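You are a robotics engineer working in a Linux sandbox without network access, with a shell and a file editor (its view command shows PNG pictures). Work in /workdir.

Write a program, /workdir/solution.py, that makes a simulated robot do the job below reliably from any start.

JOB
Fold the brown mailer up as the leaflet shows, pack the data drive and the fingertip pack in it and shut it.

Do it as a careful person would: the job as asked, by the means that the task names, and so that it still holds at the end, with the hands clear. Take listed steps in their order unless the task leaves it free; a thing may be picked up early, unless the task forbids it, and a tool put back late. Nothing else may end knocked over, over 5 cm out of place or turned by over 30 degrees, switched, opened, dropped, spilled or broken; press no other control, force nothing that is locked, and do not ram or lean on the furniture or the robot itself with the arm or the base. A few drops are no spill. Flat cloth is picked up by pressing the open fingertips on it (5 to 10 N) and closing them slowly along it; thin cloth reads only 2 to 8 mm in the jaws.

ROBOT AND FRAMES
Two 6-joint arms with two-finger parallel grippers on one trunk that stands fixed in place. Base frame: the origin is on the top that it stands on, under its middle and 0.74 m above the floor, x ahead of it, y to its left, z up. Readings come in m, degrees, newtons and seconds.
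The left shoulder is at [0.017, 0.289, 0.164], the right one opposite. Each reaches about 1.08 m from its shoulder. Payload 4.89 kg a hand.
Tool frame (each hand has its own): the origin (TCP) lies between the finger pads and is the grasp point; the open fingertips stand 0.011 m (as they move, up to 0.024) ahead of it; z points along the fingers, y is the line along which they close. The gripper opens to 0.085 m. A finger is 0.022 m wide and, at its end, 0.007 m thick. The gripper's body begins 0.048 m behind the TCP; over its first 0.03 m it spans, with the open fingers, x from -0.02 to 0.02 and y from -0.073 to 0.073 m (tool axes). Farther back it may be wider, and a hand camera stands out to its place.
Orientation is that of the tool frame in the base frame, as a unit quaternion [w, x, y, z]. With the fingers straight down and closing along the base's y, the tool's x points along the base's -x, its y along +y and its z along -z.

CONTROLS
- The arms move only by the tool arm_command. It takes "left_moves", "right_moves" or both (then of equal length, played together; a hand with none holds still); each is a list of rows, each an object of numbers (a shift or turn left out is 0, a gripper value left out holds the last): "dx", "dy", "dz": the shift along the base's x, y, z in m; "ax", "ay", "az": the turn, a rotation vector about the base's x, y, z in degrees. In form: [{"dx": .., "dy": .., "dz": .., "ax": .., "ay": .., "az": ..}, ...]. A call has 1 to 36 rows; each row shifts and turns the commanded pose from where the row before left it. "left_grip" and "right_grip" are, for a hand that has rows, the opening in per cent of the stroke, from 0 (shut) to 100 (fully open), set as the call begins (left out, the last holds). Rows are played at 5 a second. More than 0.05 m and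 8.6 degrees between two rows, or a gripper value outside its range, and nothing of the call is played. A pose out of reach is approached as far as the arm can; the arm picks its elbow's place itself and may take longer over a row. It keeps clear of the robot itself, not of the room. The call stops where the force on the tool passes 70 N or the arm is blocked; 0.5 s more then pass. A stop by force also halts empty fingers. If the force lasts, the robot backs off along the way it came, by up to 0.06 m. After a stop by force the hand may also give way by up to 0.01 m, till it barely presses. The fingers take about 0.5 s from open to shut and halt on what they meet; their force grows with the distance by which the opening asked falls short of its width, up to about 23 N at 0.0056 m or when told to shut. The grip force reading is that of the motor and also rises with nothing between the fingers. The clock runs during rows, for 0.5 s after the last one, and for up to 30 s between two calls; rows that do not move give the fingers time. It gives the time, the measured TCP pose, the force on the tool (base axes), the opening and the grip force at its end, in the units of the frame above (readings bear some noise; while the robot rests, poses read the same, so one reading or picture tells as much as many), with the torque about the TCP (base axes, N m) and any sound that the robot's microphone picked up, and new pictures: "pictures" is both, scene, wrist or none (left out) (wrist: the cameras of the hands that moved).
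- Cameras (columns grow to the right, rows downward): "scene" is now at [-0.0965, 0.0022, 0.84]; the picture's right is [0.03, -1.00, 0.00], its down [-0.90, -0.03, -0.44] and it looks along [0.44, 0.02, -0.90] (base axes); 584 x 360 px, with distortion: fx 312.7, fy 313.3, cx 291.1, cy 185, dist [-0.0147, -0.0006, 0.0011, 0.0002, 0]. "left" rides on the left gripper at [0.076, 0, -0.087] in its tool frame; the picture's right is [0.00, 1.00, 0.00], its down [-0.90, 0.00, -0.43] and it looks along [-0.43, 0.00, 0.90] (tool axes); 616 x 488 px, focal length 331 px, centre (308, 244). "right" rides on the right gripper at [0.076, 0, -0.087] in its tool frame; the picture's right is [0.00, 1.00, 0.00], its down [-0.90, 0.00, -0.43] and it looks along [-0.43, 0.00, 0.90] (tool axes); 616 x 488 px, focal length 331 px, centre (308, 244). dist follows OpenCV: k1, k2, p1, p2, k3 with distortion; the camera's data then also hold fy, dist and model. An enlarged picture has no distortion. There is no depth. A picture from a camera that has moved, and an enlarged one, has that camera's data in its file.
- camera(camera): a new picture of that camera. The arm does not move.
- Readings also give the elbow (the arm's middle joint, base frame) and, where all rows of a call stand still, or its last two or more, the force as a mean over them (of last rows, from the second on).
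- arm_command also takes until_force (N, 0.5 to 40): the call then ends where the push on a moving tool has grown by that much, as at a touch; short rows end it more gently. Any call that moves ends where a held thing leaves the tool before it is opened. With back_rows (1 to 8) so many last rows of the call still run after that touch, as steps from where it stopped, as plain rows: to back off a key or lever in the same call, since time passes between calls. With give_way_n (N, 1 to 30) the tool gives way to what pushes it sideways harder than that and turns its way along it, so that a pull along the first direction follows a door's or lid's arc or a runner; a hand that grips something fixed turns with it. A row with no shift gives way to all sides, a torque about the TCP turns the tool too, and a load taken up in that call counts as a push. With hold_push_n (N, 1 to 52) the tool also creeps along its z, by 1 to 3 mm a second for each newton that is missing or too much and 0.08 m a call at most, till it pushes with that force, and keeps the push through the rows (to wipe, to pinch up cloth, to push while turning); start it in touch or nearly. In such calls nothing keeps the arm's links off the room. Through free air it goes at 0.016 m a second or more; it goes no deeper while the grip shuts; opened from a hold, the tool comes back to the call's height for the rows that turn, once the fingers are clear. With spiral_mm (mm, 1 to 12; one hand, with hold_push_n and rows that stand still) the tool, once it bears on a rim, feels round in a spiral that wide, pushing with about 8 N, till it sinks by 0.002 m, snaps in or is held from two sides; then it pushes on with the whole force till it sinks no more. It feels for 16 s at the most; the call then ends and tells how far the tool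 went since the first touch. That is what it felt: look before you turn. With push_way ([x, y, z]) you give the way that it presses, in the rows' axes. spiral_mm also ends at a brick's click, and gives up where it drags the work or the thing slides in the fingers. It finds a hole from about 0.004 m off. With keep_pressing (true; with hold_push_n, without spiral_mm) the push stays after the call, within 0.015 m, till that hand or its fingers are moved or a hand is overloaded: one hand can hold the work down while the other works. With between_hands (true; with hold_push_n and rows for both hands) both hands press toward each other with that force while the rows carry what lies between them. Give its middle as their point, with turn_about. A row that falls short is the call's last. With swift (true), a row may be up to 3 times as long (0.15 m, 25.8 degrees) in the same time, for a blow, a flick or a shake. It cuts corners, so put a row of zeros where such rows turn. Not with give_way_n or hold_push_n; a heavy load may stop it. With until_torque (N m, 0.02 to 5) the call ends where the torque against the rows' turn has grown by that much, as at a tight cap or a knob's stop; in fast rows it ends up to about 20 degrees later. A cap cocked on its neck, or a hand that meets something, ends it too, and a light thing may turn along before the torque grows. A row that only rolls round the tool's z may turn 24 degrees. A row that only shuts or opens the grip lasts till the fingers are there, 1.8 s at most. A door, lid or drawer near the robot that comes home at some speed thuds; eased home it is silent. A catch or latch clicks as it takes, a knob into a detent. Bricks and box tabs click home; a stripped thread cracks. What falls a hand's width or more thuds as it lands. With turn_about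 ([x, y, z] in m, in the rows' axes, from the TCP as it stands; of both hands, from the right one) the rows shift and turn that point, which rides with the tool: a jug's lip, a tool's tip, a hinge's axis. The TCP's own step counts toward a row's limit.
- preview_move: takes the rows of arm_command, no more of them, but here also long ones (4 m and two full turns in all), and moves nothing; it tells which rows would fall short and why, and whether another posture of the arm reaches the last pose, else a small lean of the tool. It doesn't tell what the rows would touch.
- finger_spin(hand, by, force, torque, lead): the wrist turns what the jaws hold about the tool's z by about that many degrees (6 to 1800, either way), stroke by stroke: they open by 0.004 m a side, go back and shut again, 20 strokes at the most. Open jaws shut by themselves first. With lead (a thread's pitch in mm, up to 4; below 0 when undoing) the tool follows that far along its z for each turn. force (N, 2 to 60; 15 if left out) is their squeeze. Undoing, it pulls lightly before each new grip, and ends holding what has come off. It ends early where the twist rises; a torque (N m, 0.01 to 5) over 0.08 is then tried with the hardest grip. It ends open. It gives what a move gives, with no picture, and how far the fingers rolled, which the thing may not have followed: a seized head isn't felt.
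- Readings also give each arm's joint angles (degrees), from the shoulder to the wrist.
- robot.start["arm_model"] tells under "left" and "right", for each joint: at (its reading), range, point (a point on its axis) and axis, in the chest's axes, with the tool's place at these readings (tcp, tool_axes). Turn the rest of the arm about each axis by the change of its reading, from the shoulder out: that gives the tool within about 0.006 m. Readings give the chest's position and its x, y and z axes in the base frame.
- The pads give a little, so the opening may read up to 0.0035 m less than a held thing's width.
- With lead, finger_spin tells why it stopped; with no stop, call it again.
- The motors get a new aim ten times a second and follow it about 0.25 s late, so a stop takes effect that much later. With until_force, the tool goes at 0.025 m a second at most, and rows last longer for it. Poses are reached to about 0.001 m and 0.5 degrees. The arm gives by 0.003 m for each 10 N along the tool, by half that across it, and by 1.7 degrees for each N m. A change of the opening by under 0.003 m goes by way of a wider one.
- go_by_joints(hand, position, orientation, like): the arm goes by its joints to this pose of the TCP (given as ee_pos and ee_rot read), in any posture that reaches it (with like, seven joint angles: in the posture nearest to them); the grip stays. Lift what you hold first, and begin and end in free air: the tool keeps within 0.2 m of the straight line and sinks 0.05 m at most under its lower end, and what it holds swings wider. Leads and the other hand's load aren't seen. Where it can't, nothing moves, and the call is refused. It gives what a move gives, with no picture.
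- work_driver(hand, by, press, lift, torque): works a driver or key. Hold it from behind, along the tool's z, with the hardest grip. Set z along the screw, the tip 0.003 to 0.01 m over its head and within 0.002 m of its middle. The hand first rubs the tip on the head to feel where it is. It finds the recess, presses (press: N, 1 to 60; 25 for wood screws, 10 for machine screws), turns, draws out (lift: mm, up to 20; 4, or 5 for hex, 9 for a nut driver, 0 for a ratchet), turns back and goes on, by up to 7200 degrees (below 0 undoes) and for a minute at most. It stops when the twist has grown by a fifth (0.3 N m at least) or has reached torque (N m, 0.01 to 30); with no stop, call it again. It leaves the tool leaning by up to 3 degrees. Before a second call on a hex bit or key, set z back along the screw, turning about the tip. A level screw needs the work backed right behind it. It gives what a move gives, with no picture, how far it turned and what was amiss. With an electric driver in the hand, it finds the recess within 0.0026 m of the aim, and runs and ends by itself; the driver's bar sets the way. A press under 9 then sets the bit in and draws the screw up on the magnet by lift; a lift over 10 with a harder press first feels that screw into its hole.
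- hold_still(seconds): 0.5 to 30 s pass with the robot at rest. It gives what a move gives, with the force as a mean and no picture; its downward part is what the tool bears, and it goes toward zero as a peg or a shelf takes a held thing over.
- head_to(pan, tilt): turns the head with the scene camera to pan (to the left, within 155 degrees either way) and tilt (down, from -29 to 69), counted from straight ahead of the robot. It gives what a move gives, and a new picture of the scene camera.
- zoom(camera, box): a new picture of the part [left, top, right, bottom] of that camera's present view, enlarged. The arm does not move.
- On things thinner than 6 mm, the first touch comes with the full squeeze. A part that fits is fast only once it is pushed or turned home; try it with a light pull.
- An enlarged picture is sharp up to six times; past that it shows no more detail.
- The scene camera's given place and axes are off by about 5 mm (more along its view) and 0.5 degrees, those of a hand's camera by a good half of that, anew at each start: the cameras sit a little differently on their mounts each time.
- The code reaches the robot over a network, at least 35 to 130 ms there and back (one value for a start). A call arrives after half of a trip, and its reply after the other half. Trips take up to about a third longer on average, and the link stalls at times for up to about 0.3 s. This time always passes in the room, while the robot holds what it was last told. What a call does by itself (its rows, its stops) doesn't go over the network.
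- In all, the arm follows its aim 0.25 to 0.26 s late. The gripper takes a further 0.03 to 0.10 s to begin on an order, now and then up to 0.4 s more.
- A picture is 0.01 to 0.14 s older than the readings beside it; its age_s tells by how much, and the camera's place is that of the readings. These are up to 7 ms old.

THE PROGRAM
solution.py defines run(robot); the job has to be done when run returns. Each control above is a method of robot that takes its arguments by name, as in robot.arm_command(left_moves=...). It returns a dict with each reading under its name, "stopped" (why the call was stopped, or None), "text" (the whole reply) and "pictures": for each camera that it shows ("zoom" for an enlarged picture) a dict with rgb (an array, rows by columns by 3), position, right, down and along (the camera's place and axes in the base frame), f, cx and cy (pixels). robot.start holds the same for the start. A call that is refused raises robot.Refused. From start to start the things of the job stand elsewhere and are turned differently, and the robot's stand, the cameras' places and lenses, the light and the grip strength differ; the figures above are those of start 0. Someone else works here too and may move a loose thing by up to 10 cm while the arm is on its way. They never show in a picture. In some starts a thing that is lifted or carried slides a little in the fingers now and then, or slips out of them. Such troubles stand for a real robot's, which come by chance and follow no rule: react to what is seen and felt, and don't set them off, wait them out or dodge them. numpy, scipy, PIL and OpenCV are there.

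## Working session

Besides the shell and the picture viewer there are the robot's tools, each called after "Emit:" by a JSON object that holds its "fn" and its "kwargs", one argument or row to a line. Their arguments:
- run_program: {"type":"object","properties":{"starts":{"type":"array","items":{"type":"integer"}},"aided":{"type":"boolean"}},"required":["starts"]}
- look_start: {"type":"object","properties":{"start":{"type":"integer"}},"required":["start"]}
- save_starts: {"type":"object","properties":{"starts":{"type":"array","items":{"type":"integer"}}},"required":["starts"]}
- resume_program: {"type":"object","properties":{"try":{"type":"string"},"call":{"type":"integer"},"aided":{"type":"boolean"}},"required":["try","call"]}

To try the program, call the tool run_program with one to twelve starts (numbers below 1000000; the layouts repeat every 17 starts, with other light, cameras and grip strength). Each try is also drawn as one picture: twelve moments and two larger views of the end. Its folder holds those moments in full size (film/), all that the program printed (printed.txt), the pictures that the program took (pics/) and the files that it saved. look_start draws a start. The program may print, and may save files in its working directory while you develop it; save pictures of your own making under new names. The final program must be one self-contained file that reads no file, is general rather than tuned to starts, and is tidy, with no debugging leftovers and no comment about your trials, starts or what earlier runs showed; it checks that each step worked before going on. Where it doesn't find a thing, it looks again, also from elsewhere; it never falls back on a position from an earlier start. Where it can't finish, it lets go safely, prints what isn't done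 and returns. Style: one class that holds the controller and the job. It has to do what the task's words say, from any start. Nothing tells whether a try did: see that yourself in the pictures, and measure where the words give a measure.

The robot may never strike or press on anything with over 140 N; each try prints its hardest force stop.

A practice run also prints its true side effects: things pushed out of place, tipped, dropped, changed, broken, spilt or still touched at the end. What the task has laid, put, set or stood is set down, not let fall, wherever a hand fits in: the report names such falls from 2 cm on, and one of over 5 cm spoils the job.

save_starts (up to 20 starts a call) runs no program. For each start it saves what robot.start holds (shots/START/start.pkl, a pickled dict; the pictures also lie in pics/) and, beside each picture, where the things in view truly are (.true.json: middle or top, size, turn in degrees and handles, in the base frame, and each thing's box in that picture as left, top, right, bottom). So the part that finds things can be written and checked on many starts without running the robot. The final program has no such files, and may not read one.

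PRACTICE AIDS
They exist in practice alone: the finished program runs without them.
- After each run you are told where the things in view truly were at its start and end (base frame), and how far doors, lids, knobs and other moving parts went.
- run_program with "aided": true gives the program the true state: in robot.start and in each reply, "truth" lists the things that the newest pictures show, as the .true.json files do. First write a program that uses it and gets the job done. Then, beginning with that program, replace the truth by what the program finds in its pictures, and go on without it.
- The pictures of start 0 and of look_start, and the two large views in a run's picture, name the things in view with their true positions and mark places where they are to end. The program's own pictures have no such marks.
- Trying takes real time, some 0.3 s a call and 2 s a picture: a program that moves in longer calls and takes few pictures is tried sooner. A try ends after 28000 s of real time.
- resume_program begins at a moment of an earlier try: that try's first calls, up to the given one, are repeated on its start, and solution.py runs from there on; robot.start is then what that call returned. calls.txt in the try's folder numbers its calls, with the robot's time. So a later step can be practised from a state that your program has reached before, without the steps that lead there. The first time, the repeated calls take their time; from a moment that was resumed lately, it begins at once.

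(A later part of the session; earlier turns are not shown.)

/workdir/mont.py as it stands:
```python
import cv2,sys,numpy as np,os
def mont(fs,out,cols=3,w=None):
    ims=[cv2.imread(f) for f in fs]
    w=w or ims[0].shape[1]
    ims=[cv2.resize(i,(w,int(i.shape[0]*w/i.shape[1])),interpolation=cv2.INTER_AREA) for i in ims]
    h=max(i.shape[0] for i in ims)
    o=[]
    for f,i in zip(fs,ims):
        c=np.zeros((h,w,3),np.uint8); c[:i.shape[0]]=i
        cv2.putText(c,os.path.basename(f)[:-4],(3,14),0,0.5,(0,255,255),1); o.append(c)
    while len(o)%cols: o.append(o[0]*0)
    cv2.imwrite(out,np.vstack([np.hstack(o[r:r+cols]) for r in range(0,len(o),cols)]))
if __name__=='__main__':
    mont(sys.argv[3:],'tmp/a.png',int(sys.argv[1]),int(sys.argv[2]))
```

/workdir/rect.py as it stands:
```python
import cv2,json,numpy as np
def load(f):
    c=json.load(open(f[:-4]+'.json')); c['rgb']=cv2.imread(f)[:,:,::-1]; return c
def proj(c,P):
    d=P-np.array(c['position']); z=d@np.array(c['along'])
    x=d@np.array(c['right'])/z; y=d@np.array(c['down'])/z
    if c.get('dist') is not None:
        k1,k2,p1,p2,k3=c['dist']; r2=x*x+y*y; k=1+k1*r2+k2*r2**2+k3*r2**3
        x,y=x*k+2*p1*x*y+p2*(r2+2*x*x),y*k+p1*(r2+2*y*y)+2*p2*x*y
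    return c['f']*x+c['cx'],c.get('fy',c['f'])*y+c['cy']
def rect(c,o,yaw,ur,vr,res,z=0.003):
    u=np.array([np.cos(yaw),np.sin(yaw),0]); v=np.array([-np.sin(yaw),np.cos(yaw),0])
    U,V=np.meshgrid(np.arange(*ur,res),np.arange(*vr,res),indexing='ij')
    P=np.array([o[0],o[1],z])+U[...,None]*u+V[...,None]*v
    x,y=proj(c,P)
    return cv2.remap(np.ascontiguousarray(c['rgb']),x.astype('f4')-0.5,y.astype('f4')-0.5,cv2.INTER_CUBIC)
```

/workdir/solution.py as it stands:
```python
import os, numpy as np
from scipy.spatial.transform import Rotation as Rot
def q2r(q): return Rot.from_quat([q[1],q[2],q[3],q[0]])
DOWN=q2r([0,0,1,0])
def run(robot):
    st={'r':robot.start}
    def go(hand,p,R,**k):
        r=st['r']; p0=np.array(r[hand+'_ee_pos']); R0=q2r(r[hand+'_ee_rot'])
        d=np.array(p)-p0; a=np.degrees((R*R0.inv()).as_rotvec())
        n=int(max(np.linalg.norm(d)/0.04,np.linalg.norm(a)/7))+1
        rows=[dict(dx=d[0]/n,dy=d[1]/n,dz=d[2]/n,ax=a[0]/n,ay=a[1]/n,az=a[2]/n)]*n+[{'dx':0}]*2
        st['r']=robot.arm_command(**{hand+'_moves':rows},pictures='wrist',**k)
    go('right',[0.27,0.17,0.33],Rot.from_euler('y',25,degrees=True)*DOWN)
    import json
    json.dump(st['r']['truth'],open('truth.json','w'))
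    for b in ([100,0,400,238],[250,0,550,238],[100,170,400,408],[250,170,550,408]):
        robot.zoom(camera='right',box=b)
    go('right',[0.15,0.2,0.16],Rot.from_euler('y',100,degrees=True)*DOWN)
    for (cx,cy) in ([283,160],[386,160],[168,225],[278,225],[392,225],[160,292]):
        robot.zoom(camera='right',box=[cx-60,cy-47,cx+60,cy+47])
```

View /workdir/tmp/blank.png

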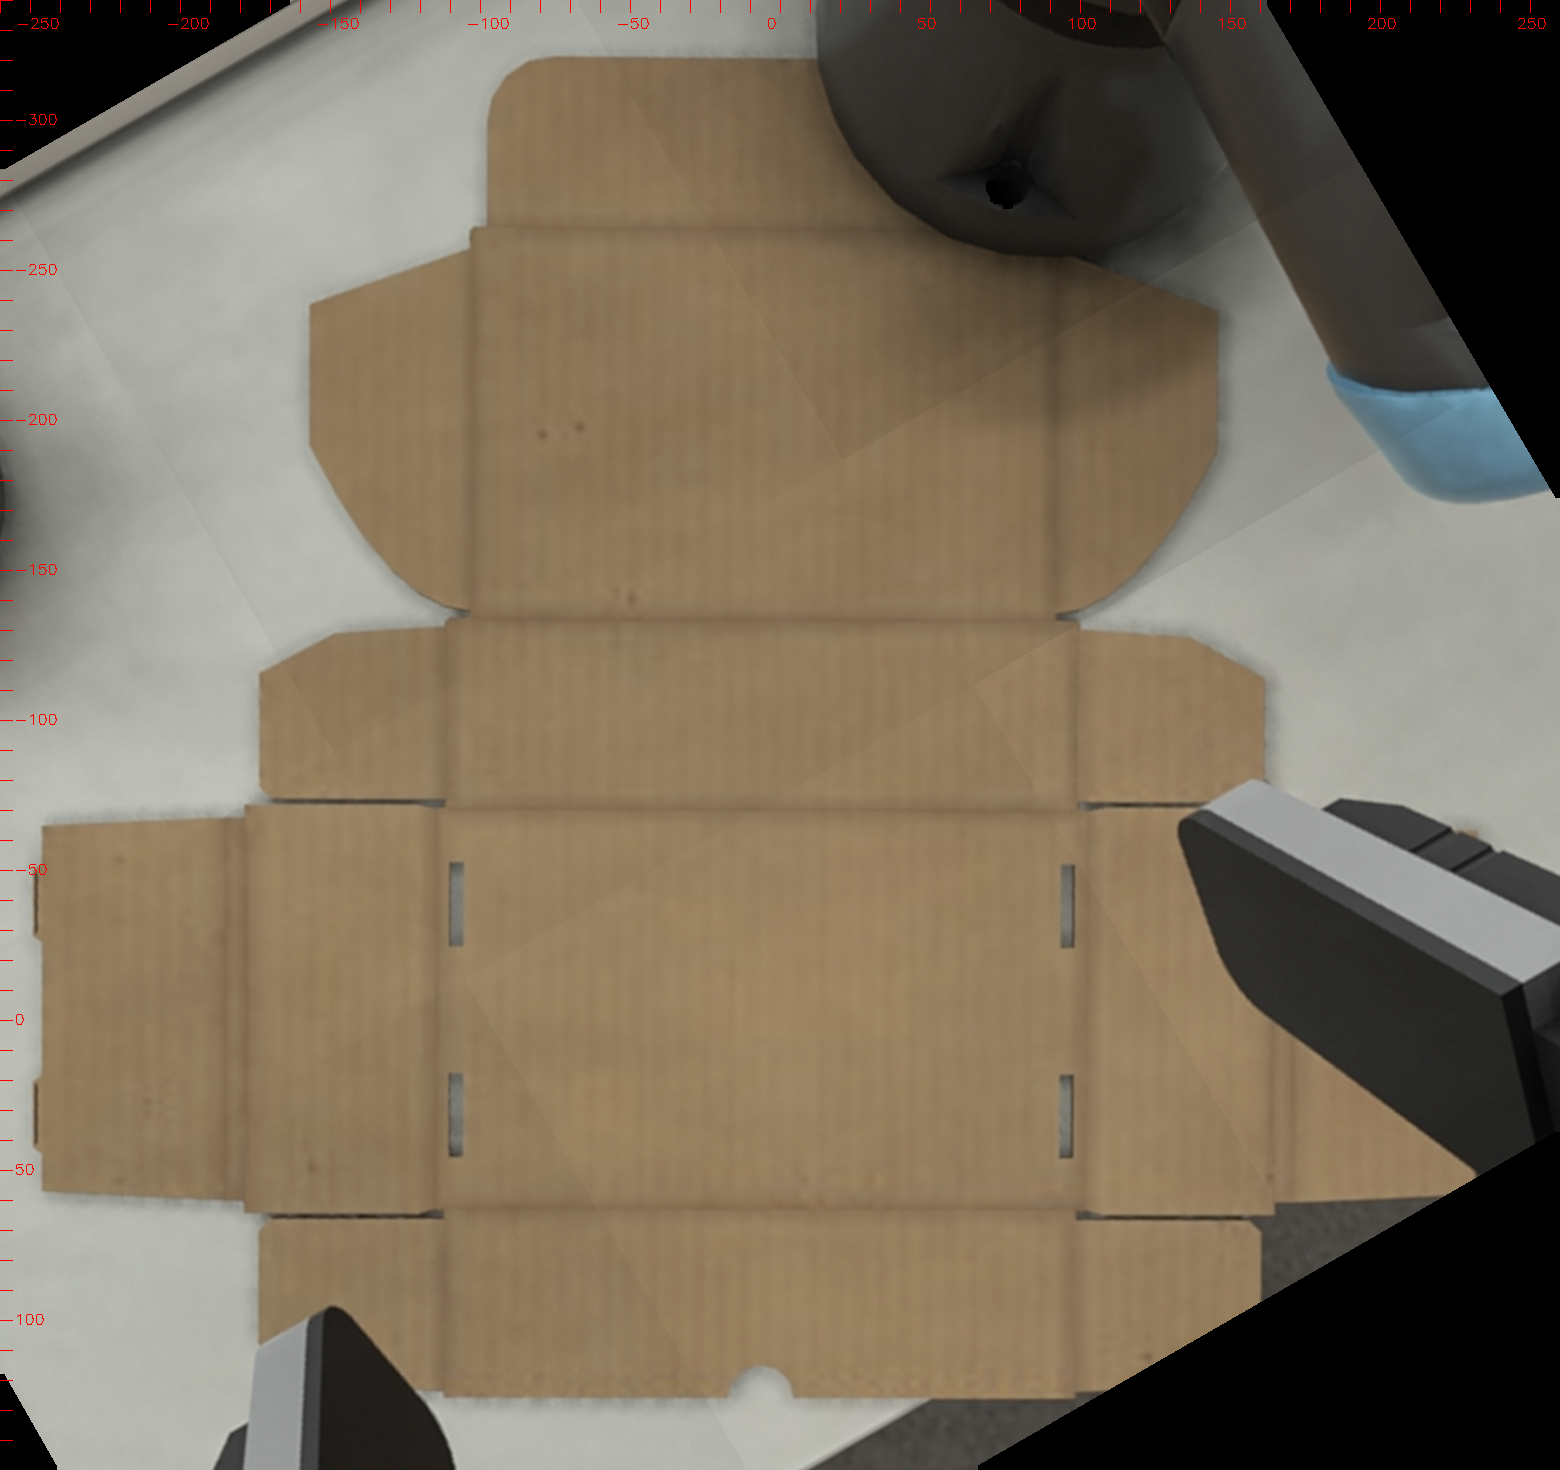

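```bash
cd /workdir
cat > lib.py <<'EOF'
import json, numpy as np
from scipy.spatial.transform import Rotation as Rot
np.set_printoptions(precision=1, suppress=True, linewidth=200)
def q2r(q): return Rot.from_quat([q[1],q[2],q[3],q[0]])
DOWN=q2r([0,0,1,0])
def rx(a): return Rot.from_euler('x',a,degrees=True)
def ry(a): return Rot.from_euler('y',a,degrees=True)
def rz(a): return Rot.from_euler('z',a,degrees=True)
A=np.array
class Dev:
    """poses in mm in the box frame"""
    def __init__(s,robot,o=None,yaw=None):
        s.robot=robot; s.r=robot.start; s.cmd={}; s.gap={}
        for h in ('left','right'): s.sync(h); s.gap[h]=s.r[h+'_finger_gap']*1000
        s.T={}; s.upd(s.r)
        if o is not None: s.frame(o,yaw)
        else: s.reframe()
    def frame(s,o,yaw): s.o=A([o[0],o[1],0.]); s.B=rz(yaw); s.yaw=yaw
    def reframe(s):
        t=s.T['mailer']; s.frame(t['centre'],(t['yaw']-90))
    def upd(s,r):
        tr=r.get('truth') or []
        if isinstance(tr,dict): tr=tr['things']
        s.seen={}
        for t in tr:
            n=t['name'].replace('brown mailer ','').replace('brown ','')
            s.T[n]=t; s.seen[n]=t
    def show(s,tag=''):
        o=[]
        for n,t in sorted(s.seen.items()):
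            sh=''.join(w[0] for w in n.split()).upper() if ' ' in n else n
            if 'now' in t:
                if abs(t['now'])>0.9: o.append(f"{sh}={t['now']:.0f}")
            elif n=='mailer': o.append(f"[box {s.tobox(t['centre'])} yaw {t['yaw']-90-s.yaw:.0f} tilt {t['tilt']}]")
        print('   T',tag,' '.join(o))
    def tobox(s,p): return s.B.inv().apply(A(p)-s.o)*1000
    def sync(s,h): s.cmd[h]=(A(s.r[h+'_ee_pos']),q2r(s.r[h+'_ee_rot']))
    def pose(s,h): p,R=s.cmd[h]; return s.tobox(p),s.B.inv()*R
    def rows(s,h,path):
        p,R=s.cmd[h]; rows=[]
        for (q,Q) in path:
            q=s.o+s.B.apply(A(q,float)/1000); Q=s.B*Q
            d=q-p; a=np.degrees((Q*R.inv()).as_rotvec())
            rows.append(dict(dx=d[0],dy=d[1],dz=d[2],ax=a[0],ay=a[1],az=a[2])); p,R=q,Q
        return rows,(p,R)
    def line(s,h,p,R=None,step=40,astep=7.5,n=None,start=None):
        p0,R0=start or s.pose(h); R=R0 if R is None else R; p=A(p,float); w=(R*R0.inv()).as_rotvec()
        n=n or int(max(np.linalg.norm(p-p0)/step,np.degrees(np.linalg.norm(w))/astep))+1
        return [(p0+(p-p0)*k/n,Rot.from_rotvec(w*k/n)*R0) for k in range(1,n+1)]
    def play(s,paths,gaps={},pic=None,tag='',rest=0,quiet=False,**k):
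        n=max(len(p) for p in paths.values())+rest
        paths={h:list(p)+[p[-1]]*(n-len(p)) for h,p in paths.items()}
        for i in range(0,n,36):
            kw=dict(k); ends={}
            for h,p in paths.items():
                kw[h+'_moves'],ends[h]=s.rows(h,p[i:i+36])
                if h in gaps and i==0: kw[h+'_grip']=min(100,gaps[h]/0.85); s.gap[h]=gaps[h]
            if pic and i+36>=n: kw['pictures']=pic
            s.r=s.robot.arm_command(**kw); s.cmd.update(ends)
            if s.r['stopped']:
                print('   STOP',s.r['stopped'])
                for h in paths: s.sync(h)
                break
        if not quiet: s.log(tag,paths)
        if pic: s.upd(s.r); s.show()
        return s.r
    def log(s,tag,hands=('left','right')):
        o=f"{s.r['time']:.0f}s {tag}:"
        for h in hands:
            p=s.tobox(s.r[h+'_ee_pos']); e=p-s.pose(h)[0]
            ae=np.degrees((q2r(s.r[h+'_ee_rot'])*s.cmd[h][1].inv()).magnitude())
            o+=f" {h[0].upper()}{p}"+(f" err{e}" if np.abs(e).max()>0.8 else '')+(f" aerr{ae:.1f}" if ae>1 else '')+f" F{s.B.inv().apply(s.r[h+'_force'])} g{s.r[h+'_finger_gap']*1000:.1f}"
        std=('time','left_','right_','chest','head pan','left joints allow','right joints allow')
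        ex=[l for l in s.r['text'].split('\n') if l and not l.startswith(std)]
        print(o,' | '.join(ex)[:400])
    def go(s,h,p,R=None,gap=None,step=40,n=None,**k):
        return s.play({h:s.line(h,p,R,step,n=n)},{} if gap is None else {h:gap},**k)
    def grip(s,h,gap,**k): return s.play({h:[s.pose(h)]*3},{h:gap},**k)
    def look(s,cam='scene',tag=''):
        r=s.robot.camera(camera=cam); s.upd(r); s.show(tag); return r
    def zoom(s,cam,box,tag=''):
        r=s.robot.zoom(camera=cam,box=box); s.upd(r); s.show(tag); return r
    def zoombox(s,p=(0,0,30),half=100,tag=''):
        c=s.scam; d=s.o+s.B.apply(A(p)/1000)-c['position']; z=d@c['along']
        x=c['f']*(d@c['right'])/z+c['cx']; y=c['f']*(d@c['down'])/z+c['cy']; hh=half*360/584
        return s.zoom('scene',[int(x-half),int(y-hh),int(x+half),int(y+hh)],tag)
    def head(s,pan,tilt):
        s.r=s.robot.head_to(pan=pan,tilt=tilt); s.scam=s.r['pictures']['scene']; s.upd(s.r)
EOF
cat > mk.sh <<'EOF'
#!/bin/bash
cd /workdir; cat lib.py ${1:-exp.py} > solution.py; python3 -m py_compile solution.py
EOF
chmod +x mk.sh
cat > exp.py <<'EOF'
def run(robot):
    d=Dev(robot); d.head(0,63)
    # left hand presses base
    d.play({'left':d.line('left',[0,60,60],DOWN),'right':d.line('right',[150,-90,150],DOWN)},{'left':0,'right':0},tag='above',rest=1)
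    d.go('left',[0,60,35],tag='near')
    d.go('left',[0,60,15],step=2,until_force=3,tag='touch')
    p=d.pose('left')[0]
    d.go('left',p-[0,0,2],rest=2,tag='press2')
    d.go('left',p-[0,0,2],rest=2,tag='again')
    d.go('left',p-[0,0,4],rest=2,tag='press4')
    d.go('left',p-[0,0,4],rest=2,tag='again')
    # right camera looks at the left gripper from the front
    d.go('right',[200,-30,150],ry(60)*DOWN,gap=85,tag='r',pic='wrist')
    d.go('right',[190,60,20],ry(70)*DOWN,tag='r',pic='wrist')
    d.zoom('right',[228,130,388,257])
    d.log('now')
    d.go('left',[0,60,60],gap=85,rest=2,tag='open'); d.look('right')
    d.go('left',[0,60,60],rz(90)*DOWN,gap=0,rest=2,tag='turn'); d.look('right')
    d.zoom('right',[208,60,408,218])
    d.go('left',[0,60,40],DOWN,gap=85,rest=2,tag='open')
    d.go('left',[0,60,5],step=2,until_force=3,tag='touch open')
    d.go('left',[0,60,60],gap=40,rest=2,tag='open')
    d.go('left',[0,60,5],step=2,until_force=3,tag='touch 40')
    d.go('left',[0,60,60],tag='up')
EOF
./mk.sh
```

```text
(no output)
```

Emit:
{"fn": "run_program", "kwargs": {
  "starts": [0],
  "aided": true
}}

```text
start 0: the program ran to its end; ended at 26 s after 21 calls; force stops 0; side effects: none; picture: runs/005_start0/film.png
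truly, at the start (base frame, m): brown mailer middle [0.309, -0.043, 0.002], turned 115.0 degrees; data drive middle [0.298, -0.397, 0.008], turned 86.0 degrees; brown mailer inside top [0.305, -0.045, 0.003], turned 115.0 degrees; fingertip pack middle [0.193, 0.295, 0.01], turned -58.0 degrees; brown mailer front wall middle [0.397, -0.001, 0.002], turned to 0.0 degrees (shut 90.0, open 0.0); brown mailer right front ear middle [0.338, 0.12, 0.002], turned to -0.0 degrees (shut 90.0, open 0.0); brown mailer left front ear middle [0.454, -0.124, 0.002], turned to -0.0 degrees (shut 90.0, open 0.0); brown mailer right outer wall middle [0.249, 0.083, 0.002], turned to 0.0 degrees (shut 90.0, open 0.0); brown mailer left inner wall middle [0.398, -0.232, 0.002], turned to 0.0 degrees (shut 90.0, open 0.0); brown mailer right wall top middle [0.234, 0.115, 0.002], turned to 0.0 degrees (shut 90.0, open 0.0); brown mailer right inner wall middle [0.219, 0.146, 0.002], turned to 0.0 degrees (shut 90.0, open 0.0); brown mailer left wall top middle [0.383, -0.201, 0.002], turned to 0.0 degrees (shut 90.0, open 0.0)
truly, at the end (base frame, m): brown mailer middle [0.305, -0.04, 0.002], turned 115.0 degrees; data drive middle [0.298, -0.397, 0.008], turned 86.0 degrees; brown mailer inside top [0.301, -0.042, 0.003], turned 115.0 degrees; fingertip pack middle [0.193, 0.295, 0.01], turned -58.0 degrees; brown mailer right outer wall middle [0.245, 0.086, 0.002], turned to 0.0 degrees (shut 90.0, open 0.0); brown mailer front wall middle [0.393, 0.002, 0.002], turned to 0.1 degrees (shut 90.0, open 0.0); brown mailer back wall middle [0.216, -0.082, 0.002], turned to -0.0 degrees (shut 90.0, open 0.0); brown mailer right wall top middle [0.23, 0.118, 0.002], turned to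 -0.0 degrees (shut 90.0, open 0.0); brown mailer right front ear middle [0.335, 0.123, 0.002], turned to 0.0 degrees (shut 90.0, open 0.0); brown mailer right back ear middle [0.16, 0.04, 0.002], turned to 0.0 degrees (shut 90.0, open 0.0); brown mailer right inner wall middle [0.215, 0.149, 0.002], turned to -0.0 degrees (shut 90.0, open 0.0); brown mailer left outer wall middle [0.365, -0.167, 0.002], turned to 0.1 degrees (shut 90.0, open 0.0); brown mailer left front ear middle [0.45, -0.12, 0.002], turned to 0.1 degrees (shut 90.0, open 0.0); brown mailer lid middle [0.129, -0.123, 0.002], turned to 0.0 degrees (shut 90.0, open 0.0); brown mailer right lid wing middle [0.076, -0.015, 0.002], turned to 0.1 degrees (shut 90.0, open 0.0); brown mailer left back ear middle [0.275, -0.203, 0.002], turned to 0.0 degrees (shut 90.0, open 0.0)
truly, parts that move: brown mailer front wall turns from 90 (shut) to 0 (open) degrees: 0 at the start, 0 to 0.1 on the way, 0.1 at the end; brown mailer right front ear turns from 90 (shut) to 0 (open) degrees: -0 at the start, -0 to -0 on the way, 0 at the end; brown mailer left front ear turns from 90 (shut) to 0 (open) degrees: -0 at the start, -0 to 0.1 on the way, 0.1 at the end; brown mailer right outer wall turns from 90 (shut) to 0 (open) degrees: 0 at the start, 0 to 0.1 on the way, 0 at the end; brown mailer left inner wall turns from 90 (shut) to 0 (open) degrees: 0 at the start, 0 to 0 on the way, 0 at the end; brown mailer right wall top turns from 90 (shut) to 0 (open) degrees: 0 at the start, 0 to 0 on the way, -0 at the end; brown mailer right inner wall turns from 90 (shut) to 0 (open) degrees: 0 at the start, 0 to 0 on the way, -0 at the end; brown mailer left wall top turns from 90 (shut) to 0 (open) degrees: 0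 at the start, 0 to 0 on the way, 0 at the end
 F[ 0.1 -0.3 -0.3] g84.9 
   T  [box [-0.9  0.4  2. ] yaw 0 tilt 0]
15s r: R[196.9 -15.7 130.1] err[  6.9 -75.7 110.1] aerr8.5 F[-0.6  0.3 -0.8] g84.9 right hand out of reach, approached as far as the arm can: row 1 (row 1: the arm would meet the other arm; short by 0.015 m and 1.0 degrees)
   T  [box [-0.9  0.4  2. ] yaw 0 tilt 0]
   T  [box [-0.9  0.4  2. ] yaw 0 tilt 0]
15s now: L[-0.4 60.3 26.7] err[-0.3  0.4  3.8] F[-0.5  2.8 10.2] g0.0 R[196.9 -15.7 130.1] err[  6.9 -75.7 110.1] aerr8.5 F[-0.6  0.3 -0.8] g84.9 right hand out of reach, approached as far as the arm can: row 1 (row 1: the arm would meet the other arm; short by 0.015 m and 1.0 degrees)
16s open: L[-0.4 60.6 21.8] err[ -0.4   0.6 -38.2] F[ 0.5 -0.5  0.7] g85.3 left hand out of reach, approached as far as the arm can: row 1 (row 1: the arm would meet the other arm; short by 0.037 m and 0.0 degrees)
   T  [box [-0.9  0.4  2. ] yaw 0 tilt 0]
18s turn: L[-0.2 60.  26.9] err[ -0.2  -0.  -33.1] aerr69.2 F[-2.6 -0.1  8.8] g0.0 left hand out of reach, approached as far as the arm can: row 4 (row 4: the arm would meet the other arm; short by 0.0 m and 7.0 degrees)
   T  [box [0. 0. 2.] yaw 0 tilt 0]
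   T  [box [0. 0. 2.] yaw 0 tilt 0]
22s open: L[ 0.1 60.2 11.2] err[  0.1   0.2 -28.8] aerr68.4 F[-0.8  0.9 19.5] g88.1 
   STOP stopped in row 2 (left hand): the force on the tool changed by as much as was asked; the commanded pose now lies on the row's line, as far along as the tool got
23s touch open: L[ 0.8 59.9 12.5] F[-0.3 -1.8  5.1] g87.0 stopped in row 2 (left hand): the force on the tool changed by as much as was asked; the commanded pose now lies on the row's line, as far along as the tool got
24s open: L[ 0.2 61.3 25.3] err[  0.2   1.3 -34.7] F[-0.9  4.2 14.1] g40.1 left hand out of reach, approached as far as the arm can: row 1 (row 1: the arm would meet the other arm; short by 0.011 m and 0.0 degrees)
   STOP stopped in row 2 (left hand): the force on the tool changed by as much as was asked; the commanded pose now lies on the row's line, as far along as the tool got
25s touch 40: L[ 0.2 61.3 25.4] F[-0.9  0.1  1.3] g40.1 stopped in row 2 (left hand): the force on the tool changed by as much as was asked; the commanded pose now lies on the row's line, as far along as the tool got
26s up: L[-0.2 61.5 26.9] err[ -0.2   1.5 -33.1] F[ 0.1 -0.2  0.8] g40.1 left hand out of reach, approached as far as the arm can: row 1 (row 1: the arm would meet the other arm; short by 0.033 m and 0.0 degrees)
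```

```bash
cd /workdir; head -c 1800 runs/005_start0/printed.txt;  ls runs/005_start0/pics/*.png | xargs -n1 basename | tr '\n' ' '; python3 mont.py 3 616 $(ls runs/005_start0/pics/*.png | tail -6) runs/005_start0/film/{04,06,09}*
```

```text
4s above: L[ 1.  59.8 60.7] err[ 1.  -0.2  0.7] F[0.4 0.6 0.2] g0.0 R[148.9 -89.7 149.1] err[-1.1  0.3 -0.9] F[-0.4  0.1 -1.3] g0.0 
5s near: L[ 0.4 59.5 36.3] err[ 0.4 -0.5  1.3] F[-0.6  0.6  0.7] g0.0 
   STOP stopped in row 7 (left hand): the force on the tool changed by as much as was asked; the commanded pose now lies on the row's line, as far along as the tool got
7s touch: L[-0.2 60.  26.9] F[0.1 0.3 1.4] g0.0 stopped in row 7 (left hand): the force on the tool changed by as much as was asked; the commanded pose now lies on the row's line, as far along as the tool got
8s press2: L[-0.5 60.5 26.8] err[-0.3  0.5  1.9] F[-0.1 -2.8  4.7] g0.0 
9s again: L[-0.5 60.5 26.8] err[-0.3  0.5  1.9] F[ 0.8 -1.6  4.8] g0.0 
11s press4: L[-0.4 60.4 26.7] err[-0.2  0.4  3.8] F[-1.2  2.4 11.5] g0.0 
12s again: L[-0.4 60.3 26.7] err[-0.3  0.4  3.8] F[-0.5  2.5 10.4] g0.0 
14s r: R[199.5 -29.9 150.1] F[ 0.1 -0.3 -0.3] g84.9 
   T  [box [-0.9  0.4  2. ] yaw 0 tilt 0]
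15s r: R[196.9 -15.7 130.1] err[  6.9 -75.7 110.1] aerr8.5 F[-0.6  0.3 -0.8] g84.9 right hand out of reach, approached as far as the arm can: row 1 (row 1: the arm would meet the other arm; short by 0.015 m and 1.0 degrees)
   T  [box [-0.9  0.4  2. ] yaw 0 tilt 0]
   T  [box [-0.9  0.4  2. ] yaw 0 tilt 0]
15s now: L[-0.4 60.3 26.7] err[-0.3  0.4  3.8] F[-0.5  2.8 10.2] g0.0 R[196.9 -15.7 130.1] err[  6.9 -75.7 110.1] aerr8.5 F[-0.6  0.3 -0.8] g84.9 right hand out of reach, approached as far as the arm can: row 1 (row 1: the arm would meet the other arm; short by 0.015 m and 1.0 degrees)
16s open: L[-0.4 60.6 21.8] err[ -0.4   0.6 -38.2] F[ 0.5 -0.5  0.7] g85.3 left hand out of reach, approached as far as the arm can: row 1 (row 1: the arm would meet the other arm; short by 0.037 m and 0.0 degrees)
   T  [box [-0.9  0.4000_left.png 000_right.png 000_scene.png 001_scene.png 010_right.png 012_right.png 013_zoom.png 015_right.png 017_right.png 018_zoom.png 
```

View /workdir/tmp/a.png

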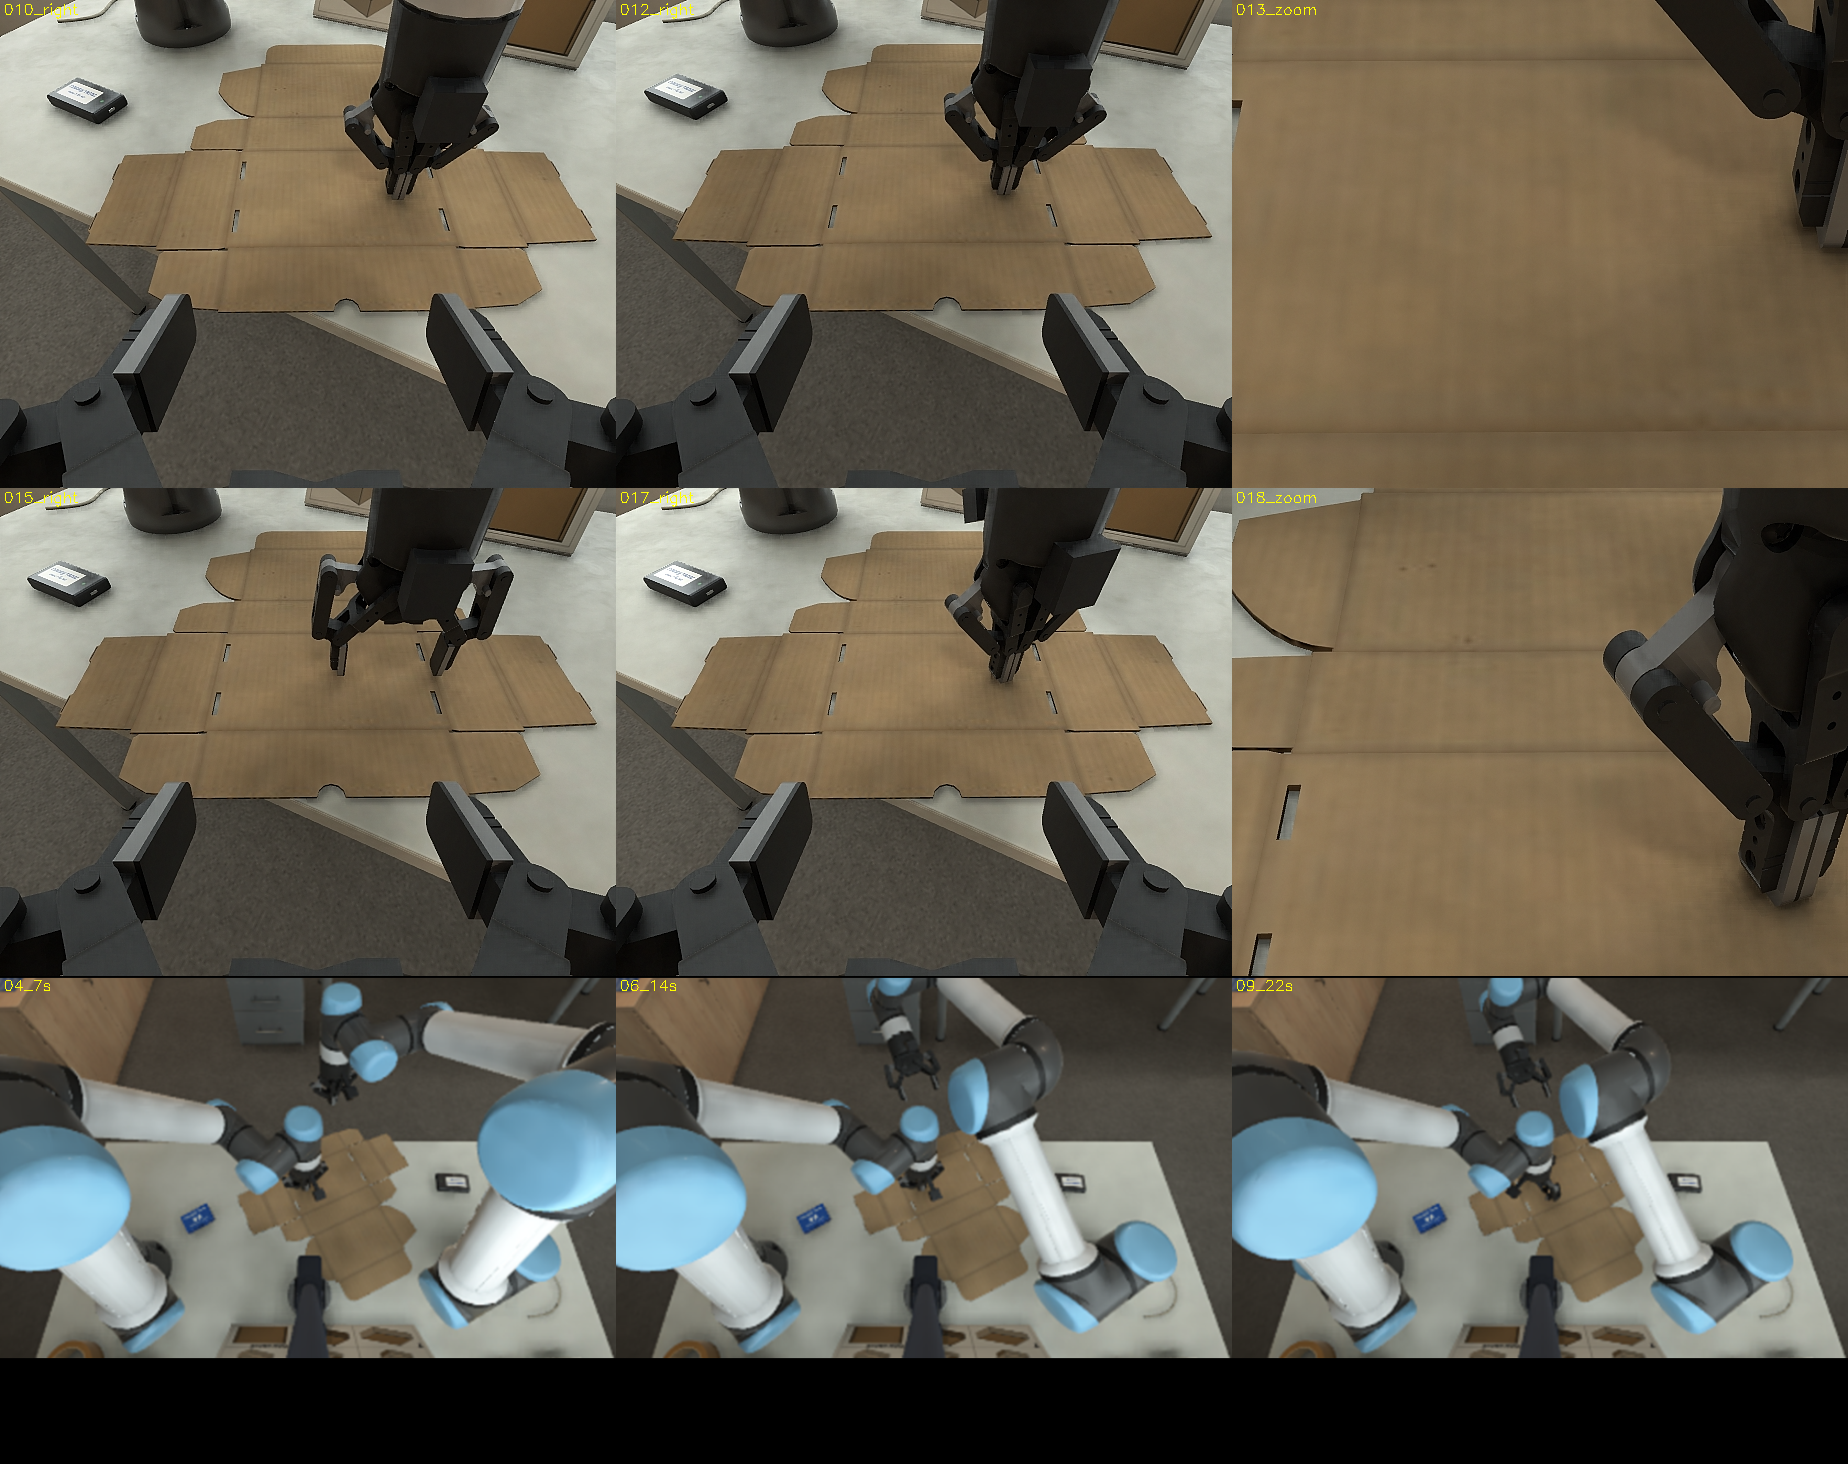

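```bash
cd /workdir; python3 - <<'EOF'
s=open('lib.py').read()
s=s.replace("""            if s.r['stopped']:
                print('   STOP',s.r['stopped'])
""","""            if s.r['stopped'] or 'out of reach' in s.r['text']:
""")
s=s.replace("print(o,' | '.join(ex)[:400])","print(o,' | '.join(ex).replace('out of reach, approached as far as the arm can','OOR').replace('the force on the tool changed by as much as was asked','TOUCH').replace(\"; the commanded pose now lies on the row's line, as far along as the tool got\",'')[:300])")
s+='''    def F(s,h,t=1.5):
        s.r=s.robot.hold_still(seconds=t); return s.B.inv().apply(s.r[h+'_force'])
    def press(s,h,p,R,depth=4,gap=0,z=3):
        """p: tip xy"""
        s.go(h,tcp([p[0],p[1],z+30],R),R,gap=gap,quiet=True)
        s.go(h,tcp([p[0],p[1],z+6],R),R,quiet=True)
        s.go(h,tcp([p[0],p[1],z-6],R),R,step=2,until_force=2,tag='touch')
        s.go(h,s.pose(h)[0]-[0,0,depth],rest=2,tag='press')
def tcp(tip,R,L=23.8): return A(tip,float)-R.apply([0,0,L])
def cs(a): return np.cos(np.radians(a)),np.sin(np.radians(a))
'''
open('lib.py','w').write(s)
EOF
cat > exp.py <<'EOF'
def run(robot):
    d=Dev(robot); d.head(0,63)
    RL=rx(-35)*rz(-90)*DOWN
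    RR=rz(180)*DOWN
    d.go('right',[200,-150,150],rz(90)*DOWN,gap=0)
    d.press('left',[20,70],RL,5)
    d.go('right',[150,-50,60],RR,pic='wrist')
    d.go('right',[146,-50,24.1],RR,rest=1)
    d.go('right',[136,-50,24.1],step=1,until_force=3,tag='edge')
    e=d.pose('right')[0][0]-0.5
    r=e-11-66.5
    print('r',r)
    for a in (3,6,10,15,20,30,40,50,60):
        c,s=cs(a)
        d.go('right',[66.5+11+r*c,-50,24.1+r*s*(1 if a<25 else 0.95)],step=3,rest=3,tag=f'a{a}',pic='wrist' if a in (6,20,40,60) else None)
    for u in (95,85,77):
        d.go('right',[u,-50,24.1+45],step=3,rest=4,tag=f'u{u}',pic='wrist' if u==77 else None)
    d.go('right',[160,-50,24.1+45],step=10,rest=4,tag='back',pic='wrist')
    d.F('right',10); d.look('right')
    for u in (66,55,45):
        d.go('right',[u,-50,24.1+(45 if u>50 else 35)],step=8,rest=4,tag=f'u{u}',pic='wrist')
        d.go('right',[160,-50,24.1+45],step=10,rest=4,tag='back',pic='wrist')
    d.F('right',10); d.look('right')
    d.zoombox()
EOF
./mk.sh
```

```text
(no output)
```

Emit:
{"fn": "run_program", "kwargs": {
  "starts": [0],
  "aided": true
}}

```text
start 0: the program ran to its end; ended at 91 s after 33 calls; force stops 0; side effects: lab mailer is still touched; picture: runs/006_start0/film.png
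truly, at the start (base frame, m): brown mailer middle [0.309, -0.043, 0.002], turned 115.0 degrees; data drive middle [0.298, -0.397, 0.008], turned 86.0 degrees; brown mailer inside top [0.305, -0.045, 0.003], turned 115.0 degrees; fingertip pack middle [0.193, 0.295, 0.01], turned -58.0 degrees; brown mailer front wall middle [0.397, -0.001, 0.002], turned to 0.0 degrees (shut 90.0, open 0.0); brown mailer right front ear middle [0.338, 0.12, 0.002], turned to -0.0 degrees (shut 90.0, open 0.0); brown mailer left front ear middle [0.454, -0.124, 0.002], turned to -0.0 degrees (shut 90.0, open 0.0); brown mailer right outer wall middle [0.249, 0.083, 0.002], turned to 0.0 degrees (shut 90.0, open 0.0); brown mailer left inner wall middle [0.398, -0.232, 0.002], turned to 0.0 degrees (shut 90.0, open 0.0); brown mailer right wall top middle [0.234, 0.115, 0.002], turned to 0.0 degrees (shut 90.0, open 0.0); brown mailer right inner wall middle [0.219, 0.146, 0.002], turned to 0.0 degrees (shut 90.0, open 0.0); brown mailer left wall top middle [0.383, -0.201, 0.002], turned to 0.0 degrees (shut 90.0, open 0.0)
truly, at the end (base frame, m): brown mailer middle [0.307, -0.043, 0.002], turned 115.0 degrees; data drive middle [0.298, -0.397, 0.008], turned 86.0 degrees; brown mailer inside top [0.304, -0.045, 0.003], turned 115.0 degrees; fingertip pack middle [0.193, 0.295, 0.01], turned -58.0 degrees; brown mailer right outer wall middle [0.249, 0.084, 0.002], turned to 0.0 degrees (shut 90.0, open 0.0); brown mailer right front ear middle [0.339, 0.12, 0.002], turned to 0.0 degrees (shut 90.0, open 0.0); brown mailer right wall top middle [0.234, 0.116, 0.002], turned to -0.0 degrees (shut 90.0, open 0.0); brown mailer front wall middle [0.396, -0.002, 0.002], turned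 to 0.1 degrees (shut 90.0, open 0.0); brown mailer left front ear middle [0.452, -0.125, 0.002], turned to -0.0 degrees (shut 90.0, open 0.0); brown mailer right inner wall middle [0.22, 0.147, 0.002], turned to 0.0 degrees (shut 90.0, open 0.0); brown mailer right back ear middle [0.163, 0.039, 0.002], turned to 0.0 degrees (shut 90.0, open 0.0); brown mailer back wall middle [0.218, -0.084, 0.002], turned to -0.0 degrees (shut 90.0, open 0.0); brown mailer left outer wall middle [0.366, -0.17, 0.002], turned to 0.0 degrees (shut 90.0, open 0.0); brown mailer left wall top middle [0.38, -0.202, 0.002], turned to -0.0 degrees (shut 90.0, open 0.0); brown mailer right lid wing middle [0.079, -0.016, 0.002], turned to 0.0 degrees (shut 90.0, open 0.0); brown mailer lid middle [0.131, -0.125, 0.002], turned to -0.0 degrees (shut 90.0, open 0.0)
truly, parts that move: brown mailer front wall turns from 90 (shut) to 0 (open) degrees: 0 at the start, 0 to 0.2 on the way, 0.1 at the end; brown mailer right front ear turns from 90 (shut) to 0 (open) degrees: -0 at the start, -0 to -0 on the way, 0 at the end; brown mailer left front ear turns from 90 (shut) to 0 (open) degrees: -0 at the start, -0 to -0 on the way, -0 at the end; brown mailer right outer wall turns from 90 (shut) to 0 (open) degrees: 0 at the start, 0 to 0 on the way, 0 at the end; brown mailer left inner wall turns from 90 (shut) to 0 (open) degrees: 0 at the start, 0 to 0 on the way, -0 at the end; brown mailer right wall top turns from 90 (shut) to 0 (open) degrees: 0 at the start, 0 to 0 on the way, -0 at the end; brown mailer right inner wall turns from 90 (shut) to 0 (open) degrees: 0 at the start, 0 to 0 on the way, 0 at the end; brown mailer left wall top turns from 90 (shut) to 0 (open) degrees: 0 at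 the start, 0 to 0 on the way, -0 at the end
5s : R[ 199.9 -150.3  149.3] F[-0.1  0.8  0.4] g0.0 
10s touch: L[19.6 84.2 28.9] F[-0.2 -1.4  0.7] g0.0 stopped in row 2 (left hand): TOUCH
11s press: L[19.8 84.1 28.2] err[ 0.2 -0.1  4.3] F[-0.8 -1.8 14.3] g0.0 
14s : R[150.6 -50.9  59.4] err[ 0.6 -0.9 -0.6] F[ 0.6 -0.2  1. ] g0.0 
   T  [box [0. 0. 2.] yaw 0 tilt 0]
16s : R[146.3 -52.5  23.8] err[ 0.3 -2.5 -0.3] F[ 0.2  0.6 -0.1] g0.0 
18s edge: R[139.  -51.7  24.6] F[-0.  -0.3 -0.5] g0.0 stopped in row 11 (right hand): TOUCH
r 60.98144823873119
20s a3: R[138.4 -50.5  26.7] F[ 0.7  0.7 -0.3] g0.0 
22s a6: R[138.6 -50.4  29.9] F[-0.5 -0.4 -0.5] g0.0 
   T  [box [-1.8  0.8  2. ] yaw 0 tilt 0]
23s a10: R[138.4 -50.8  33.5] err[ 0.9 -0.8 -1.2] F[-0.5  0.2  0.9] g0.0 
25s a15: R[137.1 -50.1  39.7] F[0.1 0.  0.6] g0.0 
27s a20: R[135.8 -49.3  44. ] err[ 1.   0.7 -1. ] F[ 0.  -0.4  0.3] g0.0 
   T  [box [-1.8  0.8  2. ] yaw 0 tilt 0]
29s a30: R[130.7 -49.6  52.2] err[ 0.4  0.4 -0.9] F[ 0.2  0.  -0.6] g0.0 
31s a40: R[124.9 -50.3  61.1] F[ 0.3 -0.3 -0.4] g0.0 
   T  [box [-1.8  0.8  2. ] yaw 0 tilt 0]
33s a50: R[117.1 -50.1  67.6] err[ 0.4 -0.1 -0.9] F[-0.2 -0.6  0.4] g0.0 
35s a60: R[107.7 -50.   73.4] err[-0.3  0.  -0.9] F[-0.7  0.3  0.3] g0.0 
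   T  [box [-1.8  0.8  2. ] yaw 0 tilt 0]
38s u95: R[ 94.9 -49.6  68.9] F[ 0.4 -0.2 -0.2] g0.0 
40s u85: R[ 83.8 -50.1  69.2] err[-1.2 -0.1  0.1] F[-0.4 -0.6  0.5] g0.0 
42s u77: R[ 76.9 -49.9  68.8] F[-1.2  0.1 -0.1] g0.0 
   T  [box [-1.8  0.8  2. ] yaw 0 tilt 0]
45s back: R[161.  -49.9  68.7] err[ 1.   0.1 -0.4] F[0.4 0.7 0.7] g0.0 
   T  [box [-1.8  0.8  2. ] yaw 0 tilt 0]
   T  [box [-1.8  0.8  2. ] yaw 0 tilt 0]
60s u66: R[ 67.1 -50.6  67.9] err[ 1.1 -0.6 -1.2] F[ 0.2 -0.7 -0.3] g0.0 
   T  [box [-1.8  0.8  2. ] yaw 0 tilt 0]
63s back: R[160.5 -49.6  69.1] F[-0.4  0.4  0.1] g0.0 
   T  [box [-1.8  0.8  2. ] yaw 0 tilt 0]
68s u55: R[ 55.6 -50.   67.5] err[ 0.6  0.  -1.6] F[-0.1 -0.5  0.5] g0.0 
   T  [box [-1.8  0.8  2. ] yaw 0 tilt 0]
71s back: R[160.9 -50.4  68.1] err[ 0.9 -0.4 -1. ] F[-0.7 -0.   0.8] g0.0 
   T  [box [-1.8  0.8  2. ] yaw 0 tilt 0]
76s u45: R[ 45.6 -49.5  57.5] err[ 0.6  0.5 -1.6] F[-0.7  0.6 -0.4] g0.0 
   T  [box [-1.8  0.8  2. ] yaw 0 tilt 0]
80s back: R[161.4 -50.   67.8] err[ 1.4  0.  -1.3] F[-0.3 -0.5 -0.2] g0.0 
   T  [box [-1.8  0.8  2. ] yaw 0 tilt 0]
   T  [box [-1.8  0.8  2. ] yaw 0 tilt 0]
   T  [box [-1.8  0.8  2. ] yaw 0 tilt 0]
```

```bash
cd /workdir; cat > last.sh <<'EOF'
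#!/bin/bash
ls -d /workdir/runs/* | tail -1
EOF
chmod +x last.sh; R=$(./last.sh); head -c 2500 $R/printed.txt; python3 mont.py 4 440 $(ls $R/pics/*.png | tail -n +5)
```

```text
5s : R[ 199.9 -150.3  149.3] F[-0.1  0.8  0.4] g0.0 
10s touch: L[19.6 84.2 28.9] F[-0.2 -1.4  0.7] g0.0 stopped in row 2 (left hand): TOUCH
11s press: L[19.8 84.1 28.2] err[ 0.2 -0.1  4.3] F[-0.8 -1.8 14.3] g0.0 
14s : R[150.6 -50.9  59.4] err[ 0.6 -0.9 -0.6] F[ 0.6 -0.2  1. ] g0.0 
   T  [box [0. 0. 2.] yaw 0 tilt 0]
16s : R[146.3 -52.5  23.8] err[ 0.3 -2.5 -0.3] F[ 0.2  0.6 -0.1] g0.0 
18s edge: R[139.  -51.7  24.6] F[-0.  -0.3 -0.5] g0.0 stopped in row 11 (right hand): TOUCH
r 60.98144823873119
20s a3: R[138.4 -50.5  26.7] F[ 0.7  0.7 -0.3] g0.0 
22s a6: R[138.6 -50.4  29.9] F[-0.5 -0.4 -0.5] g0.0 
   T  [box [-1.8  0.8  2. ] yaw 0 tilt 0]
23s a10: R[138.4 -50.8  33.5] err[ 0.9 -0.8 -1.2] F[-0.5  0.2  0.9] g0.0 
25s a15: R[137.1 -50.1  39.7] F[0.1 0.  0.6] g0.0 
27s a20: R[135.8 -49.3  44. ] err[ 1.   0.7 -1. ] F[ 0.  -0.4  0.3] g0.0 
   T  [box [-1.8  0.8  2. ] yaw 0 tilt 0]
29s a30: R[130.7 -49.6  52.2] err[ 0.4  0.4 -0.9] F[ 0.2  0.  -0.6] g0.0 
31s a40: R[124.9 -50.3  61.1] F[ 0.3 -0.3 -0.4] g0.0 
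   T  [box [-1.8  0.8  2. ] yaw 0 tilt 0]
33s a50: R[117.1 -50.1  67.6] err[ 0.4 -0.1 -0.9] F[-0.2 -0.6  0.4] g0.0 
35s a60: R[107.7 -50.   73.4] err[-0.3  0.  -0.9] F[-0.7  0.3  0.3] g0.0 
   T  [box [-1.8  0.8  2. ] yaw 0 tilt 0]
38s u95: R[ 94.9 -49.6  68.9] F[ 0.4 -0.2 -0.2] g0.0 
40s u85: R[ 83.8 -50.1  69.2] err[-1.2 -0.1  0.1] F[-0.4 -0.6  0.5] g0.0 
42s u77: R[ 76.9 -49.9  68.8] F[-1.2  0.1 -0.1] g0.0 
   T  [box [-1.8  0.8  2. ] yaw 0 tilt 0]
45s back: R[161.  -49.9  68.7] err[ 1.   0.1 -0.4] F[0.4 0.7 0.7] g0.0 
   T  [box [-1.8  0.8  2. ] yaw 0 tilt 0]
   T  [box [-1.8  0.8  2. ] yaw 0 tilt 0]
60s u66: R[ 67.1 -50.6  67.9] err[ 1.1 -0.6 -1.2] F[ 0.2 -0.7 -0.3] g0.0 
   T  [box [-1.8  0.8  2. ] yaw 0 tilt 0]
63s back: R[160.5 -49.6  69.1] F[-0.4  0.4  0.1] g0.0 
   T  [box [-1.8  0.8  2. ] yaw 0 tilt 0]
68s u55: R[ 55.6 -50.   67.5] err[ 0.6  0.  -1.6] F[-0.1 -0.5  0.5] g0.0 
   T  [box [-1.8  0.8  2. ] yaw 0 tilt 0]
71s back: R[160.9 -50.4  68.1] err[ 0.9 -0.4 -1. ] F[-0.7 -0.   0.8] g0.0 
   T  [box [-1.8  0.8  2. ] yaw 0 tilt 0]
76s u45: R[ 45.6 -49.5  57.5] err[ 0.6  0.5 -1.6] F[-0.7  0.6 -0.4] g0.0 
   T  [box [-1.8  0.8  2. ] yaw 0 tilt 0]
80s back: R[161.4 -50.   67.8] err[ 1.4  0.  -1.3] F[-0.3 -0.5 -0.2] g0.0 
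   T  [box [-1.8  0.8  2. ] yaw 0 tilt 0]
   T  [box [-1.8  0.8  2. ] yaw 0 tilt 0]
   T  [box [-1.8  0.8  2. ] yaw 0 tilt 0]
```

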